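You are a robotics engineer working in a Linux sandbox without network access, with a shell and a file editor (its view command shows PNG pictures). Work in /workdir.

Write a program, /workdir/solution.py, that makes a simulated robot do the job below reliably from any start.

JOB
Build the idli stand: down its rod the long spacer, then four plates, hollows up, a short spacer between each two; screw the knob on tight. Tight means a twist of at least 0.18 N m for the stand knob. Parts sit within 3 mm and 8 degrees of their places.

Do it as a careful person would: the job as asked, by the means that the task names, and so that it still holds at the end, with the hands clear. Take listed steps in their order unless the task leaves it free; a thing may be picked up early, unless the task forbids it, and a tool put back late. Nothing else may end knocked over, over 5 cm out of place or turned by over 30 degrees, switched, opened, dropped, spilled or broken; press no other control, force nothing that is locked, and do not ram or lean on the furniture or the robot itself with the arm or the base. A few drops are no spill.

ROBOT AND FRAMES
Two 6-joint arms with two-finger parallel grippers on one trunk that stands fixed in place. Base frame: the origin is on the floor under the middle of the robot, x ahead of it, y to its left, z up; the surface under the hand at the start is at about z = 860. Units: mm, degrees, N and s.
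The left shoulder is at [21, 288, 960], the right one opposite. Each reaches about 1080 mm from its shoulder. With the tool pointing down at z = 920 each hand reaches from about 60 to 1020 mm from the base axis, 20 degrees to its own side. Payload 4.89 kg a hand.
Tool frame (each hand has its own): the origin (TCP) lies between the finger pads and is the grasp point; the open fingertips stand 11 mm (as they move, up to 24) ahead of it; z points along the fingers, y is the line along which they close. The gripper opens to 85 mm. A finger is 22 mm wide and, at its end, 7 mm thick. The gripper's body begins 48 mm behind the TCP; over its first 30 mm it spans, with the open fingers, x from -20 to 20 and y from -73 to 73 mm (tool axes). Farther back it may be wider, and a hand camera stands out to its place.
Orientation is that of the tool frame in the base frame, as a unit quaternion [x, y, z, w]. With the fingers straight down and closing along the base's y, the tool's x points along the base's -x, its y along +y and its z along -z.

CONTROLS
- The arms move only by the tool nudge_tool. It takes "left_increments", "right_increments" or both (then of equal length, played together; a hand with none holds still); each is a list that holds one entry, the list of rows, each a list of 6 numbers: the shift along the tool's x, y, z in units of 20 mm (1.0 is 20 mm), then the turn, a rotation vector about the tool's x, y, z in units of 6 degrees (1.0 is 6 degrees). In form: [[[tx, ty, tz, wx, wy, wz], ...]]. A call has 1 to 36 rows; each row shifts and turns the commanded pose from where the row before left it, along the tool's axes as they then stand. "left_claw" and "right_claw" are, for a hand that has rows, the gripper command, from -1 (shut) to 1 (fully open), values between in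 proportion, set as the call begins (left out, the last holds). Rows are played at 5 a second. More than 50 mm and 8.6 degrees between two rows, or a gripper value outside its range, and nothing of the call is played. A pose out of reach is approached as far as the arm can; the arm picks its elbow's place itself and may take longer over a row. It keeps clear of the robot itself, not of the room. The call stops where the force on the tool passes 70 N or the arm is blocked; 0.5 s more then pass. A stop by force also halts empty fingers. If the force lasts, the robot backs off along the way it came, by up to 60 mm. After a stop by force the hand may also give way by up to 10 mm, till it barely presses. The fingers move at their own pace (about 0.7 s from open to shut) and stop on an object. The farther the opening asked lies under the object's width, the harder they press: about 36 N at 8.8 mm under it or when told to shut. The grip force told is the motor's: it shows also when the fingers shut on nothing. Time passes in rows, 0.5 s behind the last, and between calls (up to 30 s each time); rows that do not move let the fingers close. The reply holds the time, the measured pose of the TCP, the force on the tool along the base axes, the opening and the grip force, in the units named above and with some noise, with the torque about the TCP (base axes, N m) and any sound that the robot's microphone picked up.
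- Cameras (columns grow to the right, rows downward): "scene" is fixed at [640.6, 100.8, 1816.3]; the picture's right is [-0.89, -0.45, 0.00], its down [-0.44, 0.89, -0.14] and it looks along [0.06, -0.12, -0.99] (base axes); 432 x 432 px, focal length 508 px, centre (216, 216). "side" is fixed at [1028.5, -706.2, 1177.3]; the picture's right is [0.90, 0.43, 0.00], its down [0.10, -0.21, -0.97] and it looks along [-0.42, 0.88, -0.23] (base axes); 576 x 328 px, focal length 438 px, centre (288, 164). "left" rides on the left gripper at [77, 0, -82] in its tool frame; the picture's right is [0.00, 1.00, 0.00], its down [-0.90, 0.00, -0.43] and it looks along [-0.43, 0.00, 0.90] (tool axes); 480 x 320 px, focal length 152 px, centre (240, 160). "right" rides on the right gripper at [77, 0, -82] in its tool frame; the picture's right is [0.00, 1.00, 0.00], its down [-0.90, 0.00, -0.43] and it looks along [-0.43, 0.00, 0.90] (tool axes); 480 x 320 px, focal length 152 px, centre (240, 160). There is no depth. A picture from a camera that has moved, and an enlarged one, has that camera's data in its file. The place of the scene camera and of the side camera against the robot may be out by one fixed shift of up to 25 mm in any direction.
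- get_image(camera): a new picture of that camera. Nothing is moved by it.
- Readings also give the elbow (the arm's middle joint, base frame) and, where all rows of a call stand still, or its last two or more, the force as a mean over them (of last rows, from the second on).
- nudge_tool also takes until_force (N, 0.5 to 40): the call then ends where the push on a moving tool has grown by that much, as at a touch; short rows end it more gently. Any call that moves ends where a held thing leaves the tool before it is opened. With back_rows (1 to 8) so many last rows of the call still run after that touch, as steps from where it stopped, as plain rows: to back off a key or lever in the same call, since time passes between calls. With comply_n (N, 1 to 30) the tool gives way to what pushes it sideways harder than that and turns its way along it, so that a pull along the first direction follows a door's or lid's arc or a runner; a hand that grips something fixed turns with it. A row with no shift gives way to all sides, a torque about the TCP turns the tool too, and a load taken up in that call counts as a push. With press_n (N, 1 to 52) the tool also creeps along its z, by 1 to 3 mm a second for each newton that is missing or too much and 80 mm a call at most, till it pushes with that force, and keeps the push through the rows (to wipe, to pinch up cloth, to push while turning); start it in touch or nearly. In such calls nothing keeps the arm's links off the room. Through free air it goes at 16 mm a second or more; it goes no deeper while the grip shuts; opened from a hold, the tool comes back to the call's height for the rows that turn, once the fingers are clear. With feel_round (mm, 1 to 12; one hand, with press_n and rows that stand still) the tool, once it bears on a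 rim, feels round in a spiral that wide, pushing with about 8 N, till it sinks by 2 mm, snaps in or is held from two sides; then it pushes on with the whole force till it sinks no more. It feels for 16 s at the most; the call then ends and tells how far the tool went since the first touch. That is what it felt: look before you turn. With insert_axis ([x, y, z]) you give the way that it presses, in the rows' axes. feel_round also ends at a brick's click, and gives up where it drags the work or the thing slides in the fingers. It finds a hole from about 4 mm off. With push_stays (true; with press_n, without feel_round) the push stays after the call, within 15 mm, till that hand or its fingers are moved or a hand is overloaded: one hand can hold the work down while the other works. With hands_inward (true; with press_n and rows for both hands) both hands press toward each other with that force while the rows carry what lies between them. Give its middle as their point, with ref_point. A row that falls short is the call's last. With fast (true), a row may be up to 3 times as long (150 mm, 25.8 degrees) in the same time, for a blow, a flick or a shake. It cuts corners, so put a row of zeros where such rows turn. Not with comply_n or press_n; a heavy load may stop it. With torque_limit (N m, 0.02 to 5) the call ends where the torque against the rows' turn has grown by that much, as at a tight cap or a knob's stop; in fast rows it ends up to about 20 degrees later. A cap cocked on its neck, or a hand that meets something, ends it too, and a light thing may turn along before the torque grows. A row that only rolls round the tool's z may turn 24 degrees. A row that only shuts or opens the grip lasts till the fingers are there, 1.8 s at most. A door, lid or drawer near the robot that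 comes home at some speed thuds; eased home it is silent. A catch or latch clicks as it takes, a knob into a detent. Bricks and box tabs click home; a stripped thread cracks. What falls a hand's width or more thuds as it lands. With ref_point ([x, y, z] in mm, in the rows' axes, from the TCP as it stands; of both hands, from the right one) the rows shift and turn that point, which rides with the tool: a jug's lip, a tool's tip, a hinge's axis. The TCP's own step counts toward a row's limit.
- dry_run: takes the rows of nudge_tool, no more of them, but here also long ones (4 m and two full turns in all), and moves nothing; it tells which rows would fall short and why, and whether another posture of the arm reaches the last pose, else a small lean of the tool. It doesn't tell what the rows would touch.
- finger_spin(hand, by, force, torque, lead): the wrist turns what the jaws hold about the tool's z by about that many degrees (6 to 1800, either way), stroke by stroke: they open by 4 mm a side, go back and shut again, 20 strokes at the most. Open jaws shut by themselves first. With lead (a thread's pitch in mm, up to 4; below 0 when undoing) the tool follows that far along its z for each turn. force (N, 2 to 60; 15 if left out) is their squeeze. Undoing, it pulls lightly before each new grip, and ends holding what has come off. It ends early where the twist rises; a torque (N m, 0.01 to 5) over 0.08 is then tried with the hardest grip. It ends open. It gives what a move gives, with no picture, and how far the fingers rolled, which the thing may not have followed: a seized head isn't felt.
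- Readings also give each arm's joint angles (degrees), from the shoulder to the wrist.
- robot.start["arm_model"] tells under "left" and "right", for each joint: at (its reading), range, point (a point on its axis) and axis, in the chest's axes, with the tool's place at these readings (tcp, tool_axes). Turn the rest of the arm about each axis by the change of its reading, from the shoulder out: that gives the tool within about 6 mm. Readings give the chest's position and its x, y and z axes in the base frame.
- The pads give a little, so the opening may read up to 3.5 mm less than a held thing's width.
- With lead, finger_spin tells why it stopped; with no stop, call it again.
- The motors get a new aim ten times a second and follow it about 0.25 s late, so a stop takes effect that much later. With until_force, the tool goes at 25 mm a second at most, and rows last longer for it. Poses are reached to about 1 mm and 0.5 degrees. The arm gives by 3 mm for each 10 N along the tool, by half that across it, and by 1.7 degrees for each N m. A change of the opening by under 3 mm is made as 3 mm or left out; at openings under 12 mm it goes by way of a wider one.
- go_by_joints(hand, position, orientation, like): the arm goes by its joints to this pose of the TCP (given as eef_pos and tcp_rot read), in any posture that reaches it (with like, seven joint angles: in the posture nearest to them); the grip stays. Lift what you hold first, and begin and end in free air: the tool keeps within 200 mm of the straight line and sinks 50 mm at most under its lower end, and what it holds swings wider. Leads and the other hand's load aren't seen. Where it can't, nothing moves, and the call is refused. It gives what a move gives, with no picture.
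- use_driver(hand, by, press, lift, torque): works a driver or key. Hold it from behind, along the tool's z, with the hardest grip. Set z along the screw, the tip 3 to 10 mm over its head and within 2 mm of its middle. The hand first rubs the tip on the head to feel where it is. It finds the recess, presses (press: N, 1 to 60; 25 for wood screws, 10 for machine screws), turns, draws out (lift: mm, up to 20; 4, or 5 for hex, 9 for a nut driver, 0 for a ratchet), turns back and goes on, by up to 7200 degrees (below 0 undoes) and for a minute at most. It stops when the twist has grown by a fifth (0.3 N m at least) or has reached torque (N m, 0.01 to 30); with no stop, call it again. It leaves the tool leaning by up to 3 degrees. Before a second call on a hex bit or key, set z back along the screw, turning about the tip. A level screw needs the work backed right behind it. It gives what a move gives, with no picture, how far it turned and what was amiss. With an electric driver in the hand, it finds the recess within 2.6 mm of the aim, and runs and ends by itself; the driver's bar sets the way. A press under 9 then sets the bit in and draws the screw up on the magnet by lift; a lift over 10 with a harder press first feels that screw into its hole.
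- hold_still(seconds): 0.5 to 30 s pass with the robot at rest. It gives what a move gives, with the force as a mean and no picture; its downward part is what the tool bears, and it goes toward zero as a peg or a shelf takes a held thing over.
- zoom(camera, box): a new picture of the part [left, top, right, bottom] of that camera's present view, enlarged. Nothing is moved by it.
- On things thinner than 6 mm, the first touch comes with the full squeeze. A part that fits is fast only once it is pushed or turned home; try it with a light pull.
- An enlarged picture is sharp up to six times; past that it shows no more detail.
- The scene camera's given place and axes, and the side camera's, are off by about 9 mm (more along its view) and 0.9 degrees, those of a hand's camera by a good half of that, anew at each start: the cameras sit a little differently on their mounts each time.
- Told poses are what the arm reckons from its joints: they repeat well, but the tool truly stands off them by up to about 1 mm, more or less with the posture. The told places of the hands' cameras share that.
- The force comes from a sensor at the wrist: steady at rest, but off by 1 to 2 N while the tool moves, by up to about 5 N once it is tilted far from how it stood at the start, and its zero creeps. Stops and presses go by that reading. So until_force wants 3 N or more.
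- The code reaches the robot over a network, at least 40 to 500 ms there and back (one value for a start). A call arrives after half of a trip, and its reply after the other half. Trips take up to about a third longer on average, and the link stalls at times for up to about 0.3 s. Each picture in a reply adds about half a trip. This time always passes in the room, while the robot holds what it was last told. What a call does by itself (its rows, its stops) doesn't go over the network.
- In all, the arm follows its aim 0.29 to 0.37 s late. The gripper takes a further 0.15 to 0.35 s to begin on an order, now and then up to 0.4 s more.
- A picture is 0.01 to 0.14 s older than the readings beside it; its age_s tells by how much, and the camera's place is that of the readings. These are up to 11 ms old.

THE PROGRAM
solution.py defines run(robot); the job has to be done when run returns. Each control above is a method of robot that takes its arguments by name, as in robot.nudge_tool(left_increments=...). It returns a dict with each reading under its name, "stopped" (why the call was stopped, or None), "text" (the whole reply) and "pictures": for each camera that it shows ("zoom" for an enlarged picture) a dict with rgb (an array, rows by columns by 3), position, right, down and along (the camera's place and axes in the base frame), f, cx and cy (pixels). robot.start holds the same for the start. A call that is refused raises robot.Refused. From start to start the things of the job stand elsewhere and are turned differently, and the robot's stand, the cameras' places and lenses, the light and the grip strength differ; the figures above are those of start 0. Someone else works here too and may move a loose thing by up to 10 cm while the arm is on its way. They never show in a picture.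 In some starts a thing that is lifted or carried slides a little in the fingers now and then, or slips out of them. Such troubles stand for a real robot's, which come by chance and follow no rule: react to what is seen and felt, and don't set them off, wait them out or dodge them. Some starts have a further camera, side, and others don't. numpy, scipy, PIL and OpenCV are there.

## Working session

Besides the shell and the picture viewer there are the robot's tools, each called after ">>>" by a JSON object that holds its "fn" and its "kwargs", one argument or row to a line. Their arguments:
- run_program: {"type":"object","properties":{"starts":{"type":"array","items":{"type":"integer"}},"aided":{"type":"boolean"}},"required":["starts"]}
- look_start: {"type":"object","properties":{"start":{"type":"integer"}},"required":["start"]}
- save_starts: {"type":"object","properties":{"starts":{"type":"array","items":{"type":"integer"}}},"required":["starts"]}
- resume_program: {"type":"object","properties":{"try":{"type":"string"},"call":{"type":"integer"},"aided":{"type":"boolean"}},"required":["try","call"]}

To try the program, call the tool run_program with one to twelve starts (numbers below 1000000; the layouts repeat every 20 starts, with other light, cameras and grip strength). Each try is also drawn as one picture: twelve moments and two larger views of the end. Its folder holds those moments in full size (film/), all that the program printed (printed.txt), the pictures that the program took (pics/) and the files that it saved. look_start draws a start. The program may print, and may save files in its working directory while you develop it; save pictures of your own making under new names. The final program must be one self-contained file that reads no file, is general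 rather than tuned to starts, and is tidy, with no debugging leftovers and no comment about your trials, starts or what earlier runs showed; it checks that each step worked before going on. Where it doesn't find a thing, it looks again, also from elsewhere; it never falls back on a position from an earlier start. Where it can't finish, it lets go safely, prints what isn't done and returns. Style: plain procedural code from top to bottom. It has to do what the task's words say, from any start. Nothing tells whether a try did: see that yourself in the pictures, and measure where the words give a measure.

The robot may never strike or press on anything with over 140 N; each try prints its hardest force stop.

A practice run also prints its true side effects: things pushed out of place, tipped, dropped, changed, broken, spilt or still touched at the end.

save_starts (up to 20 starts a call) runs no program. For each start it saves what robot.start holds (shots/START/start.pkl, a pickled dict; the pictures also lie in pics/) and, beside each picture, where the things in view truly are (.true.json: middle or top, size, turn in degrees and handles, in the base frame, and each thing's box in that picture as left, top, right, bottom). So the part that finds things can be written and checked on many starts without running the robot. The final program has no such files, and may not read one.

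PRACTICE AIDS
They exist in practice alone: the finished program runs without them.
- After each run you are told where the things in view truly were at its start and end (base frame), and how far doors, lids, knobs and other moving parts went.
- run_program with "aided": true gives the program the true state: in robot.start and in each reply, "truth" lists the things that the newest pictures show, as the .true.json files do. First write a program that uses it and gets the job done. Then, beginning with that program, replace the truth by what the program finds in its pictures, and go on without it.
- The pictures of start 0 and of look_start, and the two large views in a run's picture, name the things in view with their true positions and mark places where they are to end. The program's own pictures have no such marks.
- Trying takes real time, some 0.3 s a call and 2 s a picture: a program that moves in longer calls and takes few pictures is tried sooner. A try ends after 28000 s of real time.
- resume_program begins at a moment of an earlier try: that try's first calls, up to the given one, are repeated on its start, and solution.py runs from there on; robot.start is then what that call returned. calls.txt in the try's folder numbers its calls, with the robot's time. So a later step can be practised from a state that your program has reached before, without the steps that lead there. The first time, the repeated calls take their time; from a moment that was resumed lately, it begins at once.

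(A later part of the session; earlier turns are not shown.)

View /workdir/runs/050_start403/film.png

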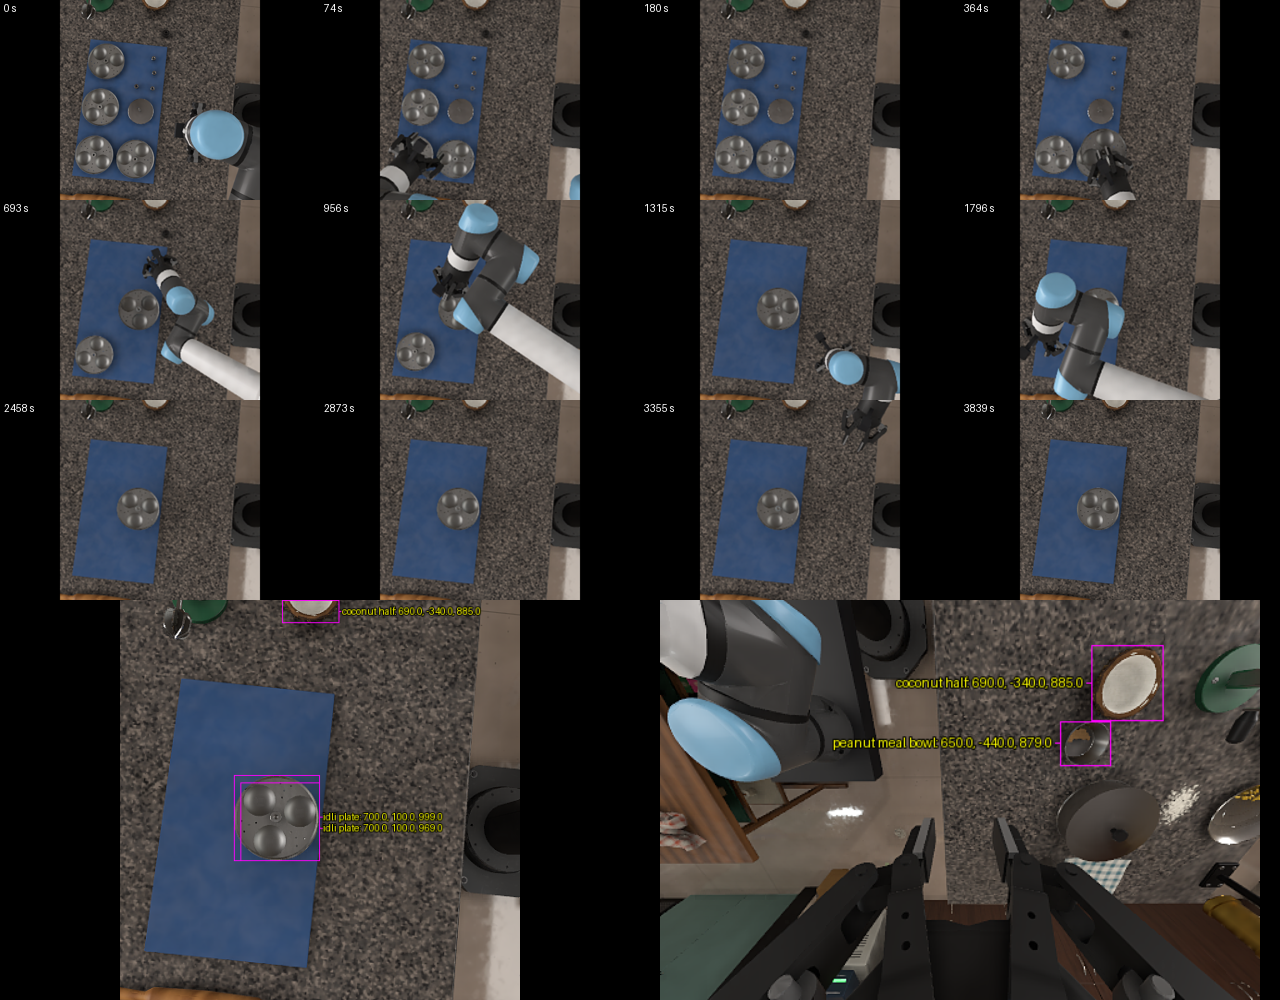

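```bash
cd /workdir; cat solution.py | sed -n 1,330p
```

```text
"""Builds the idli stand: long spacer, four plates with short spacers between them, and the knob screwed on tight.

The hand cameras are calibrated on the counter's speckles and survey it. Each part is found by fitting its edges,
set upright if it isn't, taken, checked in the hand, and lowered down the rod by touch. A part that has moved or
slipped is looked for again.
"""
from functools import lru_cache
from itertools import product
from types import SimpleNamespace

import cv2
import numpy as np
from scipy import ndimage
from scipy.optimize import least_squares
from scipy.spatial.transform import Rotation

# Lengths are in mm, angles in degrees, forces in N.
UP = np.array([0.0, 0.0, 1.0])
COUNTER = 860.0  # rough height of the counter; the cameras measure it
BOARD = 8.0  # thickness of the parts board
FOOT, ROD = 12.0, 153.0  # heights of the foot's top and of the rod's tip over the stand's underside
TRAVEL = 225.0  # height of the TCP over the counter at which a hand clears the rod
CARRY = 15.0  # step per row with a part in the hand
SPAN = 820  # how far to each side of the board's middle the counter is searched
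TIGHT = 0.3  # N m: the 0.18 asked, up to 0.05 for the friction that the hand's press adds, and a margin

ORDER = ["long spacer"] + ["plate", "short spacer"] * 3 + ["plate", "knob"]
SMALL = ("long spacer", "short spacer", "knob")
# half: half the height; radius: the largest; width: where it is gripped; mouth: the bore's lower end, from the middle;
# shape: what the camera sees of it close by; askew: the lean from which on it has to be set upright first;
# grip, tilt: the height of the lowest finger corner, from the middle, and the tool's tilt
SPACER = dict(radius=8, width=16, askew=8)
SIZES = {
    "long spacer": SimpleNamespace(half=13, mouth=-13, shape="long spacer", grip=0, tilt=50, **SPACER),
    "short spacer": SimpleNamespace(half=7, mouth=-7, shape="short spacer", grip=-5.5, tilt=45, **SPACER),
    "plate": SimpleNamespace(half=12, radius=69, width=18, mouth=-4, shape="hub", askew=3, grip=1, tilt=45),
    "knob": SimpleNamespace(half=14, radius=14.5, width=29, mouth=-14, shape="knob", askew=8),
}


class GiveUp(Exception):
    """A step can't be finished."""


# ---------------------------------------------------------------- arms
# A pose is [x, y, z, heading, tilt]: the fingers lean by tilt from straight down toward heading.
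# With a positive tilt the hand camera rides on top. Headings aren't wrapped: they stand for the wrist's winding.
# A sixth number, if there is one, banks the fingers to the left of the heading, so that one comes under the other.

def direction(heading, tilt=90.0):
    """Unit vector that leans by tilt from straight up toward heading."""
    heading, tilt = np.radians([heading, tilt])
    return np.array([np.sin(tilt) * np.cos(heading), np.sin(tilt) * np.sin(heading), np.cos(tilt)])


def square_to(axis):
    """Two unit vectors that are square to an axis and to each other."""
    return np.linalg.svd(axis[None])[2][1:]


def tool_axes(heading, tilt, bank=0.0):
    axes = np.column_stack([direction(heading, 90 - tilt), direction(heading - 90), direction(heading, 180 - tilt)])
    return axes @ Rotation.from_euler("x", bank, degrees=True).as_matrix() if bank else axes


def pose_with(point, at, *angles):
    """The pose with some angles that brings a point of the tool frame to a place."""
    return np.r_[at - tool_axes(*angles) @ point, angles]


def shifted(pose, shift):
    return np.r_[pose[:3] + shift, pose[3:]]


def apart(first, second):
    """The distance between places, as seen from above."""
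    return np.hypot(*(first - second)[..., :2].T)


def make_arm(robot, name):
    start = robot.start
    side = -1 if name == "left" else 1
    arm = SimpleNamespace(robot=robot, name=name, side=side, reply=start, lens=np.zeros(6), counter=None, load=None)
    arm.base = np.array(start["chest position"]) + start["arm_model"][name]["point"][0]
    place, arm.axes = measured(arm)
    heading = np.degrees(np.arctan2(arm.axes[1, 0], arm.axes[0, 0]))
    arm.pose = np.r_[place, side * (side * heading % 360), 0.0]
    arm.rest = np.r_[arm.base + [340, -30 * side, 240], 90.0 * side, 0.0]
    camera = start["pictures"][name]
    arm.mount = dict(camera, position=arm.axes.T @ (camera["position"] - place),
                     **{key: arm.axes.T @ camera[key] for key in ("right", "down", "along")})
    return arm


def reading(arm, key):
    return np.array(arm.reply[f"{arm.name}_{key}"], float)


def measured(arm):
    return reading(arm, "eef_pos"), Rotation.from_quat(reading(arm, "tcp_rot")).as_matrix()


def arm_balls(arm, pose):
    """Balls (x, y, z, radius) that enclose the wrist and the forearm at a pose.
    None where the joints don't reach the pose, or where the other hand is parked."""
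    axes = tool_axes(*pose[3:])
    wrist = pose[:3] - 242 * axes[:, 2]
    away, parked = wrist - arm.base, arm.rest[:3] * [1, -1, 1]
    if np.hypot(*away[:2]) < 220 or min(apart(wrist, parked), apart(pose[:3], parked)) < 210:
        return None
    swing = np.degrees(np.arctan2(away[1], away[0]) - arm.side * np.arcsin(134 / np.hypot(*away[:2])))
    outward = direction(swing - 90 * arm.side)
    link = -arm.side * np.cross(axes[:, 2], outward)
    link /= np.linalg.norm(link)
    roll = arm.side * np.degrees(np.arctan2(np.cross(-link, axes[:, 0]) @ axes[:, 2], -link @ axes[:, 0]))
    wound = 180 - arm.side * (pose[3] - swing)
    end = wrist - 100 * link + 134 * outward
    span = np.linalg.norm(end - arm.base)
    if not 220 < span < 806 or abs(roll) > 165 or abs(roll - wound) > 90 or abs(axes[:, 2] @ outward) > 0.9:
        return None
    back = (arm.base - end) / span
    cosine = (span ** 2 + 392 ** 2 - 425 ** 2) / (2 * span * 392)
    to_elbow = cosine * back + np.sqrt(1 - cosine ** 2) * arm.side * np.cross(back, outward)
    middles = [wrist - 50 * link, end - 134 * outward, end - 67 * outward]
    return np.c_[middles + [end + step * to_elbow for step in (0, 70, 140, 210, 280)], [52, 55, 62, 75, 65, 60, 60, 60]]


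def reaches(arm, pose):
    return arm_balls(arm, pose) is not None


def between(start, end, step=40.0, turn=8.0):
    """Evenly spaced poses that lead from one pose to another."""
    gap = end - start
    count = int(np.ceil(max(np.linalg.norm(gap[:3]) / step, np.linalg.norm(gap[3:]) / turn, 1)))
    return start + np.outer(np.arange(1, count + 1) / count, gap)


def play(arm, rows, **options):
    arm.reply = arm.robot.nudge_tool(**{f"{arm.name}_increments": [np.asarray(rows, float).tolist()]}, **options)
    return arm.reply["stopped"]


def move(arm, goal, step=40.0, **options):
    """Goes straight to a pose. Returns why the arm stopped early, or None."""
    for _ in range(6):
        start, poses, rows = arm.pose, between(arm.pose, goal, step), []
        for pose in poses[:35]:
            twist = Rotation.from_matrix(arm.axes.T @ tool_axes(*pose[3:])).as_rotvec(degrees=True)
            twist *= 8.5 / max(np.linalg.norm(twist), 8.5)
            rows.append(np.r_[arm.axes.T @ (pose - arm.pose)[:3] / 20, twist / 6])
            arm.pose, arm.axes = pose, arm.axes @ Rotation.from_rotvec(twist, degrees=True).as_matrix()
        stopped = play(arm, rows + [np.zeros(6)], **options)
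        place, axes = measured(arm)
        way = arm.pose - start
        if stopped:
            swing = Rotation.from_matrix(tool_axes(*start[3:]).T @ axes).magnitude()
            if np.linalg.norm(way[:3]) > np.linalg.norm(way[3:]):
                share = (place - start[:3]) @ way[:3] / (way[:3] @ way[:3])
            else:
                share = np.degrees(swing) / max(np.linalg.norm(way[3:]), 1)
            arm.pose = start + np.clip(share, 0, 1) * way
            arm.axes = tool_axes(*arm.pose[3:])
        # Each pose is reached with some scatter, so the commanded pose is followed through a filter.
        error = place - arm.pose[:3]
        twist = Rotation.from_matrix(arm.axes.T @ axes).as_rotvec()
        arm.pose = shifted(arm.pose, error * (1.0 if np.linalg.norm(error) > 2 else 0.2))
        arm.axes = arm.axes @ Rotation.from_rotvec(twist * (1.0 if np.linalg.norm(twist) > 0.03 else 0.2)).as_matrix()
        if stopped or len(poses) <= 35:
            break
    return stopped


def set_jaws(arm, opening):
    """Opens or shuts the fingers and returns the opening that they reach."""
    play(arm, np.zeros((6, 6)), **{f"{arm.name}_claw": opening / 42.5 - 1})
    return float(reading(arm, "opening"))


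def overhead(job, pose):
    """A pose, raised to travel height if it is lower."""
    return np.r_[pose[:2], max(pose[2], job.counter + TRAVEL), pose[3:]]


def fly(job, arm, goal, step=40.0):
    """Takes a hand up, over everything and down to a pose. Returns whether it got there."""
    start, end = overhead(job, arm.pose), overhead(job, goal)
    route = [start, end, goal]
    if not all(reaches(arm, pose) for pose in between(start, end)):
        route[1:1] = [np.r_[arm.rest[:3], arm.side * np.clip(arm.side * pose[3], 0, 310), 0] for pose in (start, end)]
    for pose in route:
        if np.abs(pose - arm.pose).max() > 1.5 and move(arm, pose, step):
            break
    return np.linalg.norm((goal - arm.pose)[:3]) < 4


def travel(job, arm, goal, step=40.0):
    """Flies a hand to a pose, with the other arm out of the way."""
    for other in job.arms:
        if other is not arm and np.linalg.norm((other.pose - other.rest)[:3]) > 30:
            fly(job, other, other.rest)
    fly(job, arm, goal, step)


# ---------------------------------------------------------------- pictures

def with_lens(picture, lens):
    """A picture's camera data, put right by a small shift (mm) and turn (degrees) in its own axes."""
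    axes = Rotation.from_matrix(np.column_stack([picture[key] for key in ("right", "down", "along")]))
    right, down, along = (axes * Rotation.from_rotvec(lens[3:6], degrees=True)).as_matrix().T
    return dict(picture, position=picture["position"] + axes.apply(lens[:3]), right=right, down=down, along=along)


def project(picture, points):
    offset = points - picture["position"]
    scale = picture["f"] / np.maximum(offset @ picture["along"], 1)
    return np.stack([picture["cx"] + scale * (offset @ picture["right"]),
                     picture["cy"] + scale * (offset @ picture["down"])], -1)


def on_level(picture, pixels, z):
    """Where the rays through some pixels meet a level plane."""
    slopes = (pixels - [picture["cx"], picture["cy"]]) / picture["f"]
    rays = picture["along"] + slopes @ np.array([picture["right"], picture["down"]])
    return picture["position"] + rays * (z - picture["position"][2]) / rays[..., 2:]


def sample(image, pixels):
    """An image's values at rows and columns of pixel places; zero outside of it."""
    return cv2.remap(image, (pixels - 0.5).astype(np.float32), None, cv2.INTER_LINEAR)


def take(arm, box=None):
    """A picture of a hand's camera, whole or enlarged, placed by the hand's own reading."""
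    if box is None:
        picture = arm.robot.get_image(camera=arm.name)["pictures"][arm.name]
    else:
        picture = arm.robot.zoom(camera=arm.name, box=[int(edge) for edge in box])["pictures"]["zoom"]
    offset = sum(picture[key] * (arm.mount[key] @ arm.mount["position"]) for key in ("right", "down", "along"))
    return with_lens(dict(picture, position=reading(arm, "eef_pos") + offset), arm.lens)


def close_up(arm, point, height):
    """An enlarged picture that spans at least so many mm around a point."""
    place, axes = measured(arm)
    camera = with_lens(arm.mount, arm.lens)
    point = axes.T @ (point - place)
    size = np.array(camera["rgb"].shape[1::-1])
    share = height * camera["f"] / ((point - camera["position"]) @ camera["along"]) / size[1]
    half = size * np.clip(share, 1 / 6, 2 / 3) / 2
    middle = np.clip(project(camera, point), half, size - half)
    return take(arm, np.r_[middle - half, middle + half])


def viewing_pose(job, arm, target, heading, tilt):
    """The pose at travel height whose camera sees a target clear of the fingers."""
    forward = tool_axes(heading, tilt)[:, 2]
    pose = pose_with(arm.mount["position"], target, heading, tilt)
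    return shifted(pose, forward * (job.counter + TRAVEL - pose[2]) / forward[2])


def overlook(job, arm, target, heading, tilt):
    """A whole picture of a target's surroundings, from as near to the viewing pose as the arm gets."""
    handy = np.r_[arm.base[0] + 450, arm.base[1], job.counter + TRAVEL, 90 * arm.side, 0]
    poses = between(viewing_pose(job, arm, target, heading, tilt), handy, 10, 3)
    travel(job, arm, next(pose for pose in poses if reaches(arm, pose)))
    return take(arm)


def look_round(job, target, height):
    """Close-ups of a target from three directions that the stand leaves open."""
    options = []
    for arm in job.arms:
        for heading, tilt in product(arm.side * np.arange(40, 360, 20), (35, 20, 0, -20, -35)):
            pose = viewing_pose(job, arm, target, heading, tilt)
            sight = -tool_axes(heading, tilt)[:, 2]
            ray = target + np.outer(np.arange(0, 200, 10), sight)
            hidden = job.rod is not None and stacked(job) and np.any(
                (apart(ray, job.rod) < 76) & (ray[:, 2] > job.rod[2] - ROD + 36) & (ray[:, 2] < top_deck(job)[2] + 5))
            if reaches(arm, pose) and not hidden and abs(pose[1] - job.middle[1]) < SPAN:
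                options.append((arm, pose, sight))
    nearest = min(job.arms, key=lambda arm: np.linalg.norm(target - arm.base))
    chosen = []

    def worth(option):
        arm, pose, sight = option
        novelty = min([np.linalg.norm(sight - other[2]) for other in chosen] + [0.6])
        return novelty + 0.2 * (arm is nearest) + pose[4] / 300 - abs(pose[3] - 60 * arm.side) / 1500

    for _ in range(min(3, len(options))):
        chosen.append(max(options, key=worth))
    pictures = []
    for arm, pose, _ in sorted(chosen, key=lambda option: (option[0].side, abs(option[1][3] - option[0].pose[3]))):
        travel(job, arm, pose)
        pictures.append(close_up(arm, target, height))
    return pictures


# ---------------------------------------------------------------- the counter

def blur(image, sigma):
    return cv2.GaussianBlur(image, (0, 0), sigma)


def log_colours(picture):
    return np.log(picture["rgb"].astype(np.float32) + 8)


def blueness(picture):
    """Close to 1 where a picture shows the blue board, else close to 0."""
    colours = blur(log_colours(picture), 0.6)
    return np.clip((colours[..., 2] - colours[..., 0] - 0.25) / 0.2, 0, 1)


def level_grid(job, step, z):
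    x, y = np.meshgrid(np.arange(-560, 280, step), np.arange(-SPAN, SPAN, step))
    return np.stack([job.middle[0] + x, job.middle[1] + y, np.full(x.shape, z)], -1)


def grain(picture, grid):
    """The fine pattern that a picture shows on a level grid; zero on the board and out of view."""
    pixels = project(picture, grid)
    step = grid[0, 1, 0] - grid[0, 0, 0]
    seen = (sample(1 - blueness(picture), pixels) > 0.9) & ((pixels[..., 1] - picture["cy"]) / picture["f"] < 0.75)
    grey = sample(log_colours(picture).mean(2), pixels) * seen
    fine, coarse = (blur(grey, mm / step) / (blur(np.float32(seen), mm / step) + 1e-6) for mm in (1.3, 5))
    return (fine - coarse) * seen


def tie_points(job, pictures, reach):
```

```bash
cd /workdir; cat solution.py | sed -n 330,760p
```

```text
def tie_points(job, pictures, reach):
    """Pixels of the same speckles of the counter in each two pictures."""
    grid = level_grid(job, 1.5, job.counter)
    grains = [grain(picture, grid) for picture in pictures]
    half, wide = 11, 11 + reach
    ties = []
    for i, j in zip(*np.triu_indices(len(pictures), 1)):
        pairs = []
        for row in range(wide, grid.shape[0] - wide, 20):
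            for column in range(wide, grid.shape[1] - wide, 20):
                patch = grains[i][row - half:row + half + 1, column - half:column + half + 1]
                field = grains[j][row - wide:row + wide + 1, column - wide:column + wide + 1]
                if not (patch.all() and field.all()):
                    continue
                fit = cv2.matchTemplate(field, patch, cv2.TM_CCOEFF_NORMED)
                v, u = np.unravel_index(fit.argmax(), fit.shape)
                if fit[v, u] > 0.8 and 0 < min(u, v) and max(u, v) < 2 * reach:
                    shift = [at - reach + (c - a) / (4 * b - 2 * a - 2 * c + 1e-9)
                             for at, (a, b, c) in ((u, fit[v, u - 1:u + 2]), (v, fit[v - 1:v + 2, u]))]
                    pairs.append([grid[row, column], grid[row, column] + 1.5 * np.r_[shift, 0]])
        if len(pairs) > 4:
            here, there = np.swapaxes(pairs, 0, 1)
            ties.append((i, j, project(pictures[i], here), project(pictures[j], there)))
    return ties


def calibrate(job, arm, pictures):
    """Finds how a hand's camera sits on its mount, and the counter's height, from the counter's speckles."""
    def misfit(guess):
        placed = [with_lens(picture, guess) for picture in pictures]
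        return np.concatenate([(on_level(placed[i], here, guess[6]) - on_level(placed[j], there, guess[6])).ravel()
                               for i, j, here, there in ties])

    guess = np.r_[np.zeros(6), job.counter]
    for reach, loss in ((12, "soft_l1"), (3, "cauchy")):
        ties = tie_points(job, [with_lens(picture, guess) for picture in pictures], reach)
        if len(ties) < 3:
            raise GiveUp(f"the {arm.name} camera could not be calibrated")
        guess = least_squares(misfit, guess, loss=loss, f_scale=0.3).x
    arm.lens, arm.counter = guess[:6], guess[6]


def mark_bare(job, pictures):
    """Notes in each picture where it shows bare board, or bare counter: speckles that two more pictures share."""
    grid = level_grid(job, 2.0, job.counter)
    grains = [grain(picture, grid) for picture in pictures]
    powers = [blur(pattern ** 2, 2.2) for pattern in grains]
    for picture, pattern, power in zip(pictures, grains, powers):
        likeness = np.sort([2 * blur(pattern * other, 2.2) / (power + strength + 2e-4)
                            for other, strength in zip(grains, powers) if other is not pattern], 0)[-2]
        rows, columns = np.indices(picture["rgb"].shape[:2]) + 0.5
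        places = on_level(picture, np.dstack([columns, rows]), job.counter)
        counter = sample(np.clip((likeness - 0.6) / 0.25, 0, 1), (places - grid[0, 0])[..., :2] / 2 + 0.5)
        bare = np.maximum(counter, blueness(picture))
        picture["bare"] = np.dstack([bare, np.maximum(bare, rows < picture["cy"] + 0.05 * picture["f"])])


def see_through(pictures, points):
    """How many pictures see bare surface behind some points, and how many have them in view."""
    return np.moveaxis(sum(sample(picture["bare"], project(picture, points)) for picture in pictures), -1, 0)


def trace_board(job, pictures):
    """Finds the blue board's outline in some pictures. Returns whether it is there."""
    grid = level_grid(job, 2.0, job.counter + BOARD)
    votes = sum(sample(blueness(picture), project(picture, grid)) for picture in pictures)
    blue = ndimage.binary_opening(votes > max(0.7, 0.2 * len(pictures)), iterations=2)
    patches = ndimage.label(ndimage.binary_dilation(blue, iterations=20))[0] * blue  # the plates cut the blue apart
    areas = np.bincount(patches.ravel(), minlength=2)[1:] * 4
    if areas.max() < 30000:
        return False
    outline = cv2.minAreaRect(np.float32(grid[patches == areas.argmax() + 1][:, :2]))
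    job.board = SimpleNamespace(middle=np.array(outline[0]), half=np.array(outline[1]) / 2,
                                axes=np.array([direction(outline[2])[:2], direction(outline[2] + 90)[:2]]))
    return True


def off_board(job, points):
    """How far points lie outside the board's outline; below zero inside."""
    return (np.abs((points[..., :2] - job.board.middle) @ job.board.axes.T) - job.board.half).max(-1)


def floor_at(job, points, margin=0.0):
    return job.counter + BOARD * (off_board(job, points) < margin)


def find_board(job):
    for x, y in ((700, 100), (700, 400), (450, 200), (900, 200)):
        pictures = [overlook(job, arm, np.r_[x, -y * arm.side, job.counter], 60 * arm.side, 30) for arm in job.arms]
        job.middle = np.array([x + 150.0, 0.0])
        if trace_board(job, pictures):
            job.middle = job.board.middle
            return
    raise GiveUp("the parts board was not found")


def round_patches(job, pictures, heights, inner, outer):
    """Places where the surface is hidden out to the inner radius and bare from the outer one on.
    Those come first that are clearest and not far from the board."""
    radii = 2 * np.hypot(*np.mgrid[-45:46, -45:46])
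    core, rim = np.float32(radii <= inner), np.float32((radii >= outer) & (radii <= outer + 7))
    scores = []
    for height in heights:
        grid = level_grid(job, 2.0, height)
        bare, seen = see_through(pictures, grid)
        scores.append(cv2.filter2D((seen - bare) / (seen + 0.3), -1, core / core.sum() - rim / rim.sum()))
    score = blur(np.max(scores, 0), 1.5)
    peaks = (score == ndimage.maximum_filter(score, int(outer))) & (score > 0.25)
    peaks &= (grid[..., 0] > job.front - 5) & (np.abs(grid[..., 1] - job.middle[1]) < SPAN - 30)
    remoteness = np.clip(off_board(job, grid[peaks]) - 100, 0, 150) / 1000
    return grid[peaks][np.argsort(remoteness - score[peaks])]


def trace_front(job, pictures):
    """Finds the counter's front edge."""
    grid = level_grid(job, 5.0, job.counter)
    bare_share = (see_through(pictures, grid)[0] > 2).mean(0)
    job.front = grid[0, np.argmax(bare_share > 0.13), 0]


def map_clutter(job, pictures):
    """Columns (x, y, radius, bottom, top) that enclose all that isn't a known part, as far as the pictures bound it."""
    cells = level_grid(job, 12.0, job.counter)
    blocked = cells[..., 0] > job.front + 40
    for middle, radius in [(part.middle, reach_of(part)) for part in job.parts] + [(job.rod, 69)]:
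        blocked &= np.hypot(*(cells - middle).T[:2]).T > radius + 12
    tops = cells[..., 2].copy()
    for height in range(12, 220, 10):
        blocked &= see_through(pictures, cells + height * UP)[0] < 1.2
        tops[blocked] = job.counter + height + 5
    job.clutter = np.dstack([cells[..., :2], np.full(tops.shape, 10.0), cells[..., 2], tops])[tops > job.counter]


# ---------------------------------------------------------------- round parts in pictures
# A part is given by its profile: (radius, height) corners, with the height counted from the part's middle.
# Each corner but the first and the last is a circular edge; upright walls show as outlines.

def spacer_profile(half):
    upper = [(7.9, half), (4.6, half), (3.4, half - 1.2), (3.4, 0)]
    return [(radius, -height) for radius, height in upper[::-1]] + upper


PROFILES = {
    "long spacer": spacer_profile(13),
    "short spacer": spacer_profile(7),
    "knob": ((0, -4), (3.1, -12.8), (4.4, -14), (8.9, -14), (8.9, -4), (14.1, -1), (14.1, 11), (0, 14)),
    "plate": ((40, -12), (66, -2), (69.3, 3), (65, -0.5), (8.9, -0.5), (8.9, 12), (4.3, 12), (3.4, 11), (3.4, -12)),
    "upturned plate": ((9, -12), (69.3, -3), (66, 1.5), (8.9, 1.5), (8.9, 4), (4.3, 4), (3.4, 3), (3.4, -12)),
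    "hub": ((8.9, 3), (8.9, 12), (4.3, 12), (3.4, 11), (3.4, 3)),
    "rod": ((2.9, -9), (2.9, -0.8), (2.1, 0), (0, 0)),
}


@lru_cache(maxsize=None)
def edges_seen(kind, slant):
    """Points on the edges that show from so many degrees off a part's axis, and the step along the edge at each."""
    profile = np.array(PROFILES[kind], float)
    points, steps = [], []
    for radius, height in profile[1:-1]:
        count = int(np.clip(3 * radius, 16, 48))
        turn = np.arange(count) * 2 * np.pi / count
        points.append(np.c_[radius * np.cos(turn), radius * np.sin(turn), np.full(count, height)])
        steps.append(np.c_[-np.sin(turn), np.cos(turn), np.zeros(count)] * 2 * np.pi * radius / count)
    for (radius, low), (next_radius, high) in zip(profile, profile[1:]):
        if radius == next_radius and high > low + 3:
            wall = np.array([[0, side * radius, height] for side in (-1, 1) for height in np.arange(low + 1, high, 2)])
            points.append(wall)
            steps.append(np.tile(2 * UP, (len(wall), 1)))
    points, steps = np.vstack(points), np.vstack(steps)
    solid = cv2.fillPoly(np.zeros((400, 800), np.uint8), [np.int32(10 * (profile + [2, 20]))], 1)
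    rays = points[:, None] + np.outer([0.7, 1.5, 3, 5, 8, 12, 18], direction(0, slant))
    section = np.stack([np.hypot(rays[..., 0], rays[..., 1]), rays[..., 2]], -1)
    hidden = sample(cv2.erode(solid, np.ones((5, 5))), 10 * (section + [2, 20])).any(1)
    return points[~hidden], steps[~hidden]


def edge_field(picture, spread):
    """Sharp edges of a picture, whatever their contrast, as doubled directions, spread over so many pixels."""
    fields = picture.setdefault("fields", {})
    if not fields:
        colours = blur(log_colours(picture), 0.8)
        across, down = cv2.Sobel(colours, -1, 1, 0) / 8, cv2.Sobel(colours, -1, 0, 1) / 8
        doubled = np.dstack([(across ** 2 - down ** 2).mean(2), (2 * across * down).mean(2)])
        fields[0] = doubled / (blur(np.linalg.norm(doubled, axis=2), 2.5) + 2e-4)[..., None]
    spread = round(spread * 2) / 2
    if spread not in fields:
        fields[spread] = blur(fields[0], spread) * np.hypot(1, spread)
    return fields[spread]


def match(pictures, kind, middles, axis, spread):
    """How well a part's edges are borne out, to within spread mm, at each of some places, and their length."""
    total, length = np.zeros(len(middles)), 0.0
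    centre = middles.mean(0)
    for picture in pictures:
        eye = (picture["position"] - centre) / np.linalg.norm(picture["position"] - centre)
        sideways = np.cross(axis, eye + 1e-6)
        sideways /= np.linalg.norm(sideways)
        axes = np.array([np.cross(sideways, axis), sideways, axis])
        points, steps = (part @ axes for part in edges_seen(kind, 3 * round(np.degrees(np.arccos(axis @ eye)) / 3)))
        camera = np.array([picture[key] for key in ("right", "down", "along")])
        scale = picture["f"] / np.maximum((centre - picture["position"]) @ camera[2], 50)
        run = (project(picture, centre + points + steps / 2) - project(picture, centre + points - steps / 2)) / scale
        run = run[:, 0] + 1j * run[:, 1]
        normals = -run ** 2 / (np.abs(run) + 1e-9)
        weights = np.float32([normals.real, normals.imag]).T.ravel()
        field = edge_field(picture, spread * scale)
        origins, points = np.float32((middles - picture["position"]) @ camera.T), np.float32(points @ camera.T)
        for first in range(0, len(middles), 4000):
            x, y, z = (origins[first:first + 4000, i, None] + points[:, i] for i in range(3))
            z = picture["f"] / np.maximum(z, 1)
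            found = cv2.remap(field, x * z + (picture["cx"] - 0.5), y * z + (picture["cy"] - 0.5), cv2.INTER_LINEAR)
            total[first:first + 4000] += found.reshape(len(x), -1) @ weights
        length += np.abs(run).sum()
    return total / length, length / len(pictures)


def lattice(reach, step):
    """Shifts on a lattice that reaches so far along x, y and z."""
    lines = [np.arange(-(span // step), span // step + 1) * step for span in reach]
    return np.stack(np.meshgrid(*lines, indexing="ij"), -1).reshape(-1, 3)


def refine(pictures, kind, middle, axis, free=(1, 1, 1), may_tilt=False, steps=(1.2, 0.6, 0.3, 0.15)):
    """Settles a part on the edges near a first guess; free tells along which of x, y and z it may shift."""
    for step in steps:
        for _ in range(4):
            axes = [axis]
            if may_tilt:
                nudges = square_to(axis) * step / (60 if "plate" in kind else 12)
                axes += [(axis + nudge) / np.linalg.norm(axis + nudge) for nudge in (*nudges, *-nudges)]
            middles = middle + lattice(free, 1) * step
            fits, lengths = zip(*(match(pictures, kind, middles, tried, 0.8 * step) for tried in axes))
            turn, shift = np.unravel_index(np.argmax(fits), (len(axes), len(middles)))
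            middle, axis = middles[shift], axes[turn]
            if turn == 0 and shift == len(middles) // 2:
                break
    return SimpleNamespace(kind=kind, middle=middle, axis=axis, fit=fits[turn][shift], length=lengths[turn])


def fit_near(pictures, kind, middle, reach, axis=UP, may_tilt=False):
    """The best place for a part of known attitude within some reach of a first guess."""
    middles = middle + lattice(reach, 1.0)
    best = middles[match(pictures, kind, middles, axis, 0.6)[0].argmax()]
    return refine(pictures, kind, best, axis, np.sign(reach), may_tilt)


def attitudes(kind):
    """Evenly spread directions in which a loose part's axis may point."""
    step, last = {"plate": (10, 80), "upturned plate": (10, 30), "knob": (15, 180)}.get(kind, (15, 90))
    return [direction(heading, tilt) for tilt in range(0, last + 1, step)
            for heading in np.linspace(0, 360, max(1, round(360 / step * np.sin(np.radians(tilt)))), endpoint=False)]


def depth_under(kind, axis):
    """How far a part reaches down from its middle."""
    radii, heights = np.transpose(PROFILES[kind])
    return np.max(radii * np.hypot(*axis[:2]) - heights * axis[2])


def fit_loose(pictures, kind, spots):
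    """The best place and attitude for a part that rests on one of some spots."""
    steps = [2.4] * ("plate" in kind) + [1.2, 0.6, 0.3, 0.15]
    guesses = []
    for axis in attitudes(kind):
        middles = spots + depth_under(kind, axis) * UP
        fits, length = match(pictures, kind, middles, axis, steps[0])
        guesses.append((fits.max() * np.sqrt(length), middles[fits.argmax()], axis))
    unlike = []
    for _, middle, axis in sorted(guesses, key=lambda guess: -guess[0]):
        if all(axis @ turned < 0.9 or apart(middle, placed) > 6 for placed, turned in unlike):
            unlike.append((middle, axis))
    parts = [refine(pictures, kind, middle, axis, may_tilt=True, steps=steps) for middle, axis in unlike[:9]]
    return max(parts, key=lambda part: part.fit * np.sqrt(part.length))


# ---------------------------------------------------------------- finding the parts

def lean_of(part):
    """Degrees by which a part is off standing upright."""
    return np.degrees(np.arccos(np.clip(part.axis[2], -1, 1)))


def reach_of(part):
    """The radius of a part's footprint."""
    size = SIZES[part.kind]
    return size.radius if lean_of(part) < 8 else np.hypot(size.radius, size.half)


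def stacked(job):
    return job.done.count("plate")


def top_deck(job):
    """The middle of the top plate's deck, or of the bare foot's top."""
    return job.rod + (FOOT - ROD + 30 * stacked(job)) * UP


def seat_of(job, kind):
    """Where the middle of the next part belongs."""
    height = sum(SIZES[below].half - SIZES[below].mouth for below in job.done)
    return job.rod + (FOOT - ROD + height - SIZES[kind].mouth) * UP


def missing(job, *kinds):
    found = job.done + [part.kind for part in job.parts]
    return any(found.count(kind) < ORDER.count(kind) for kind in kinds)


def is_doubtful(part):
    """Whether a fit might be something else: a lid can pass for a plate, and a glint for a leaning spacer."""
    return part.kind != "knob" and part.fit < (1.2 if "spacer" in part.kind and 10 < lean_of(part) < 80 else 0.95)


def enlist(job, part, last_resort=False):
    """Adds a part that was seen to the loose parts, if it is a new one. Returns whether it did."""
    if part.fit < 0.7 or not missing(job, part.kind) or apart(part.middle, job.rod) < 12:
        return False
    if any(apart(part.middle, other.middle) < 12 for other in job.parts):
        return False
    if is_doubtful(part) and not last_resort:
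        job.maybe.append(part)
        return False
    if "spacer" in part.kind and part.axis[2] < 0:
        part.axis = -part.axis
    resting = floor_at(job, part.middle) + SIZES[part.kind].half
    part.fallen = lean_of(part) > min(SIZES[part.kind].askew, 5) or abs(part.middle[2] - resting) > 3
    if not part.fallen:
        part.middle, part.axis = np.r_[part.middle[:2], resting], UP
    job.parts.append(part)
    return True


def find_small(job, pictures, spots):
    """Adds the small part that fits some pictures best on one of some spots. Returns whether a new one lies there."""
    for part in job.parts:
        spots = spots[apart(spots, part.middle) > 14]
    if not (pictures and len(spots)):
        return False
    parts = [fit_loose(pictures, kind, spots) for kind in SMALL]
    return enlist(job, max(parts, key=lambda part: part.fit * np.sqrt(part.length)))


def inspect_plate(job, spot, reach):
    """Looks for a plate near a spot: level, leaning on something, or upturned. Returns whether a new one is there."""
    levels = [job.counter + 4] + [top_deck(job)[2]] * int(apart(spot, job.rod) < 80)
    pictures = look_round(job, np.r_[spot[:2], levels[-1] + 14], 4.2 * reach)
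    if not pictures:
        return False
    level = fit_near(pictures, "plate", np.r_[spot[:2], job.counter + 16], (14, 14, 5), may_tilt=True)
    if level.fit > 1.35 and level.middle[2] > job.counter + 9 and enlist(job, level):
        return True
    spots = np.vstack([np.r_[spot[:2], z] + lattice((reach, reach, 5), 5.0) for z in levels])
    for middle in [job.rod] + [part.middle for part in job.parts]:
        spots = spots[apart(spots, middle) > 14]
    upright, upturned = (fit_loose(pictures, shape, spots) for shape in ("plate", "upturned plate"))
    upturned.kind, upturned.axis = "plate", -upturned.axis
    return any(enlist(job, plate) for plate in sorted((level, upright, upturned), key=lambda plate: -plate.fit))


def inspect(job, spot, kind=None, reach=12):
    """Takes a close look at a spot where a plate, or else any small part, may lie. Returns whether a new part does."""
    if kind == "plate":
        return inspect_plate(job, spot, 65)
    spot = np.r_[spot[:2], floor_at(job, spot)]
    spots = spot + lattice((reach, reach, 8 * (abs(off_board(job, spot)) < reach + 13)), 2.0)
    return find_small(job, look_round(job, spot + 12 * UP, 100), spots[apart(spots, job.rod) > 50])


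def inspect_dish(job, middle):
    """Looks for a small part that has fallen into a plate or onto the foot, given the middle of its deck."""
    spots = middle + lattice((60, 60, 12), 2.0)
    spots = spots[(np.abs(apart(spots, middle) - 38) < 22) & (spots[:, 2] < middle[2] + 3)]
    find_small(job, look_round(job, middle + 8 * UP, 170), spots)


def survey(job, shift):
    """Pictures of the counter round the board, or shifted from there, with their bare surfaces marked."""
    pictures = []
    for arm in job.arms:
        own = []
        for x, y, heading, tilt in ((-280, 330, 110, 0), (-120, 200, 150, 0), (-30, 160, 100, 10), (-110, 60, 70, 40),
                                    (30, 120, 50, 25), (-170, 150, 45, 5), (-150, 330, 70, 15)):
            target = np.r_[job.middle + shift + [x, -y * arm.side], job.counter]
            own.append(overlook(job, arm, target, heading * arm.side, tilt))
        if arm.counter is None:
            calibrate(job, arm, own)
            own = [with_lens(picture, arm.lens) for picture in own]
        pictures += own
    job.counter = np.mean([arm.counter for arm in job.arms])
    mark_bare(job, pictures)
    if not any(shift):
        trace_board(job, pictures)
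        trace_front(job, pictures)
    return pictures


def find_stand(job, pictures, former):
    """Finds the rod's tip, where it was before, or by way of the foot or the top plate. Returns whether it did."""
    foot = round_patches(job, pictures, [job.counter + BOARD + 8], 45, 51)
    stack = round_patches(job, pictures, [job.counter + BOARD + FOOT + 33 + 30 * max(stacked(job) - 1, 0)], 66, 72)
    for spot in [*former, *foot[:0 if stacked(job) else 4], *stack[:4]]:
        guess = np.r_[spot[:2], floor_at(job, spot, 20) + ROD]
        close = look_round(job, guess, 50)
        tip = fit_near(close, "rod", guess, (12, 12, 0)) if close else None
        if tip is not None and tip.fit > 0.5:
            job.rod = tip.middle
            return True
    return False


def find_parts(job, pictures, empty):
    """Looks closely at whatever may be one of the missing parts, but for the spots that are known to be empty."""
    board = job.counter + BOARD
    for spot in round_patches(job, pictures, [board + 15], 66, 72)[:12]:
        plates = [part.middle for part in job.parts if part.kind == "plate"]
        if missing(job, "plate") and min(apart(spot, middle) for middle in plates + [job.rod]) > 90:
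            inspect_plate(job, spot, 45)
    limit = len(empty) + 6
    for spot in round_patches(job, pictures, [board + 4, board + 14, board + 26], 6, 18):
        known = [(job.rod, 48)] + [(part.middle, reach_of(part)) for part in job.parts] + [(seen, 8) for seen in empty]
        new = all(apart(spot, middle) > radius for middle, radius in known)
        if new and len(empty) < limit and missing(job, *SMALL) and not inspect(job, spot):
            empty.append(spot)


def search_nooks(job):
    """Looks for missing parts round and on the stand, and on the loose plates."""
    plates = [part.middle for part in job.parts if part.kind == "plate"]
    for spot in [job.rod + 60 * direction(heading) for heading in range(0, 360, 90)] + plates:
        if missing(job, "plate"):
```

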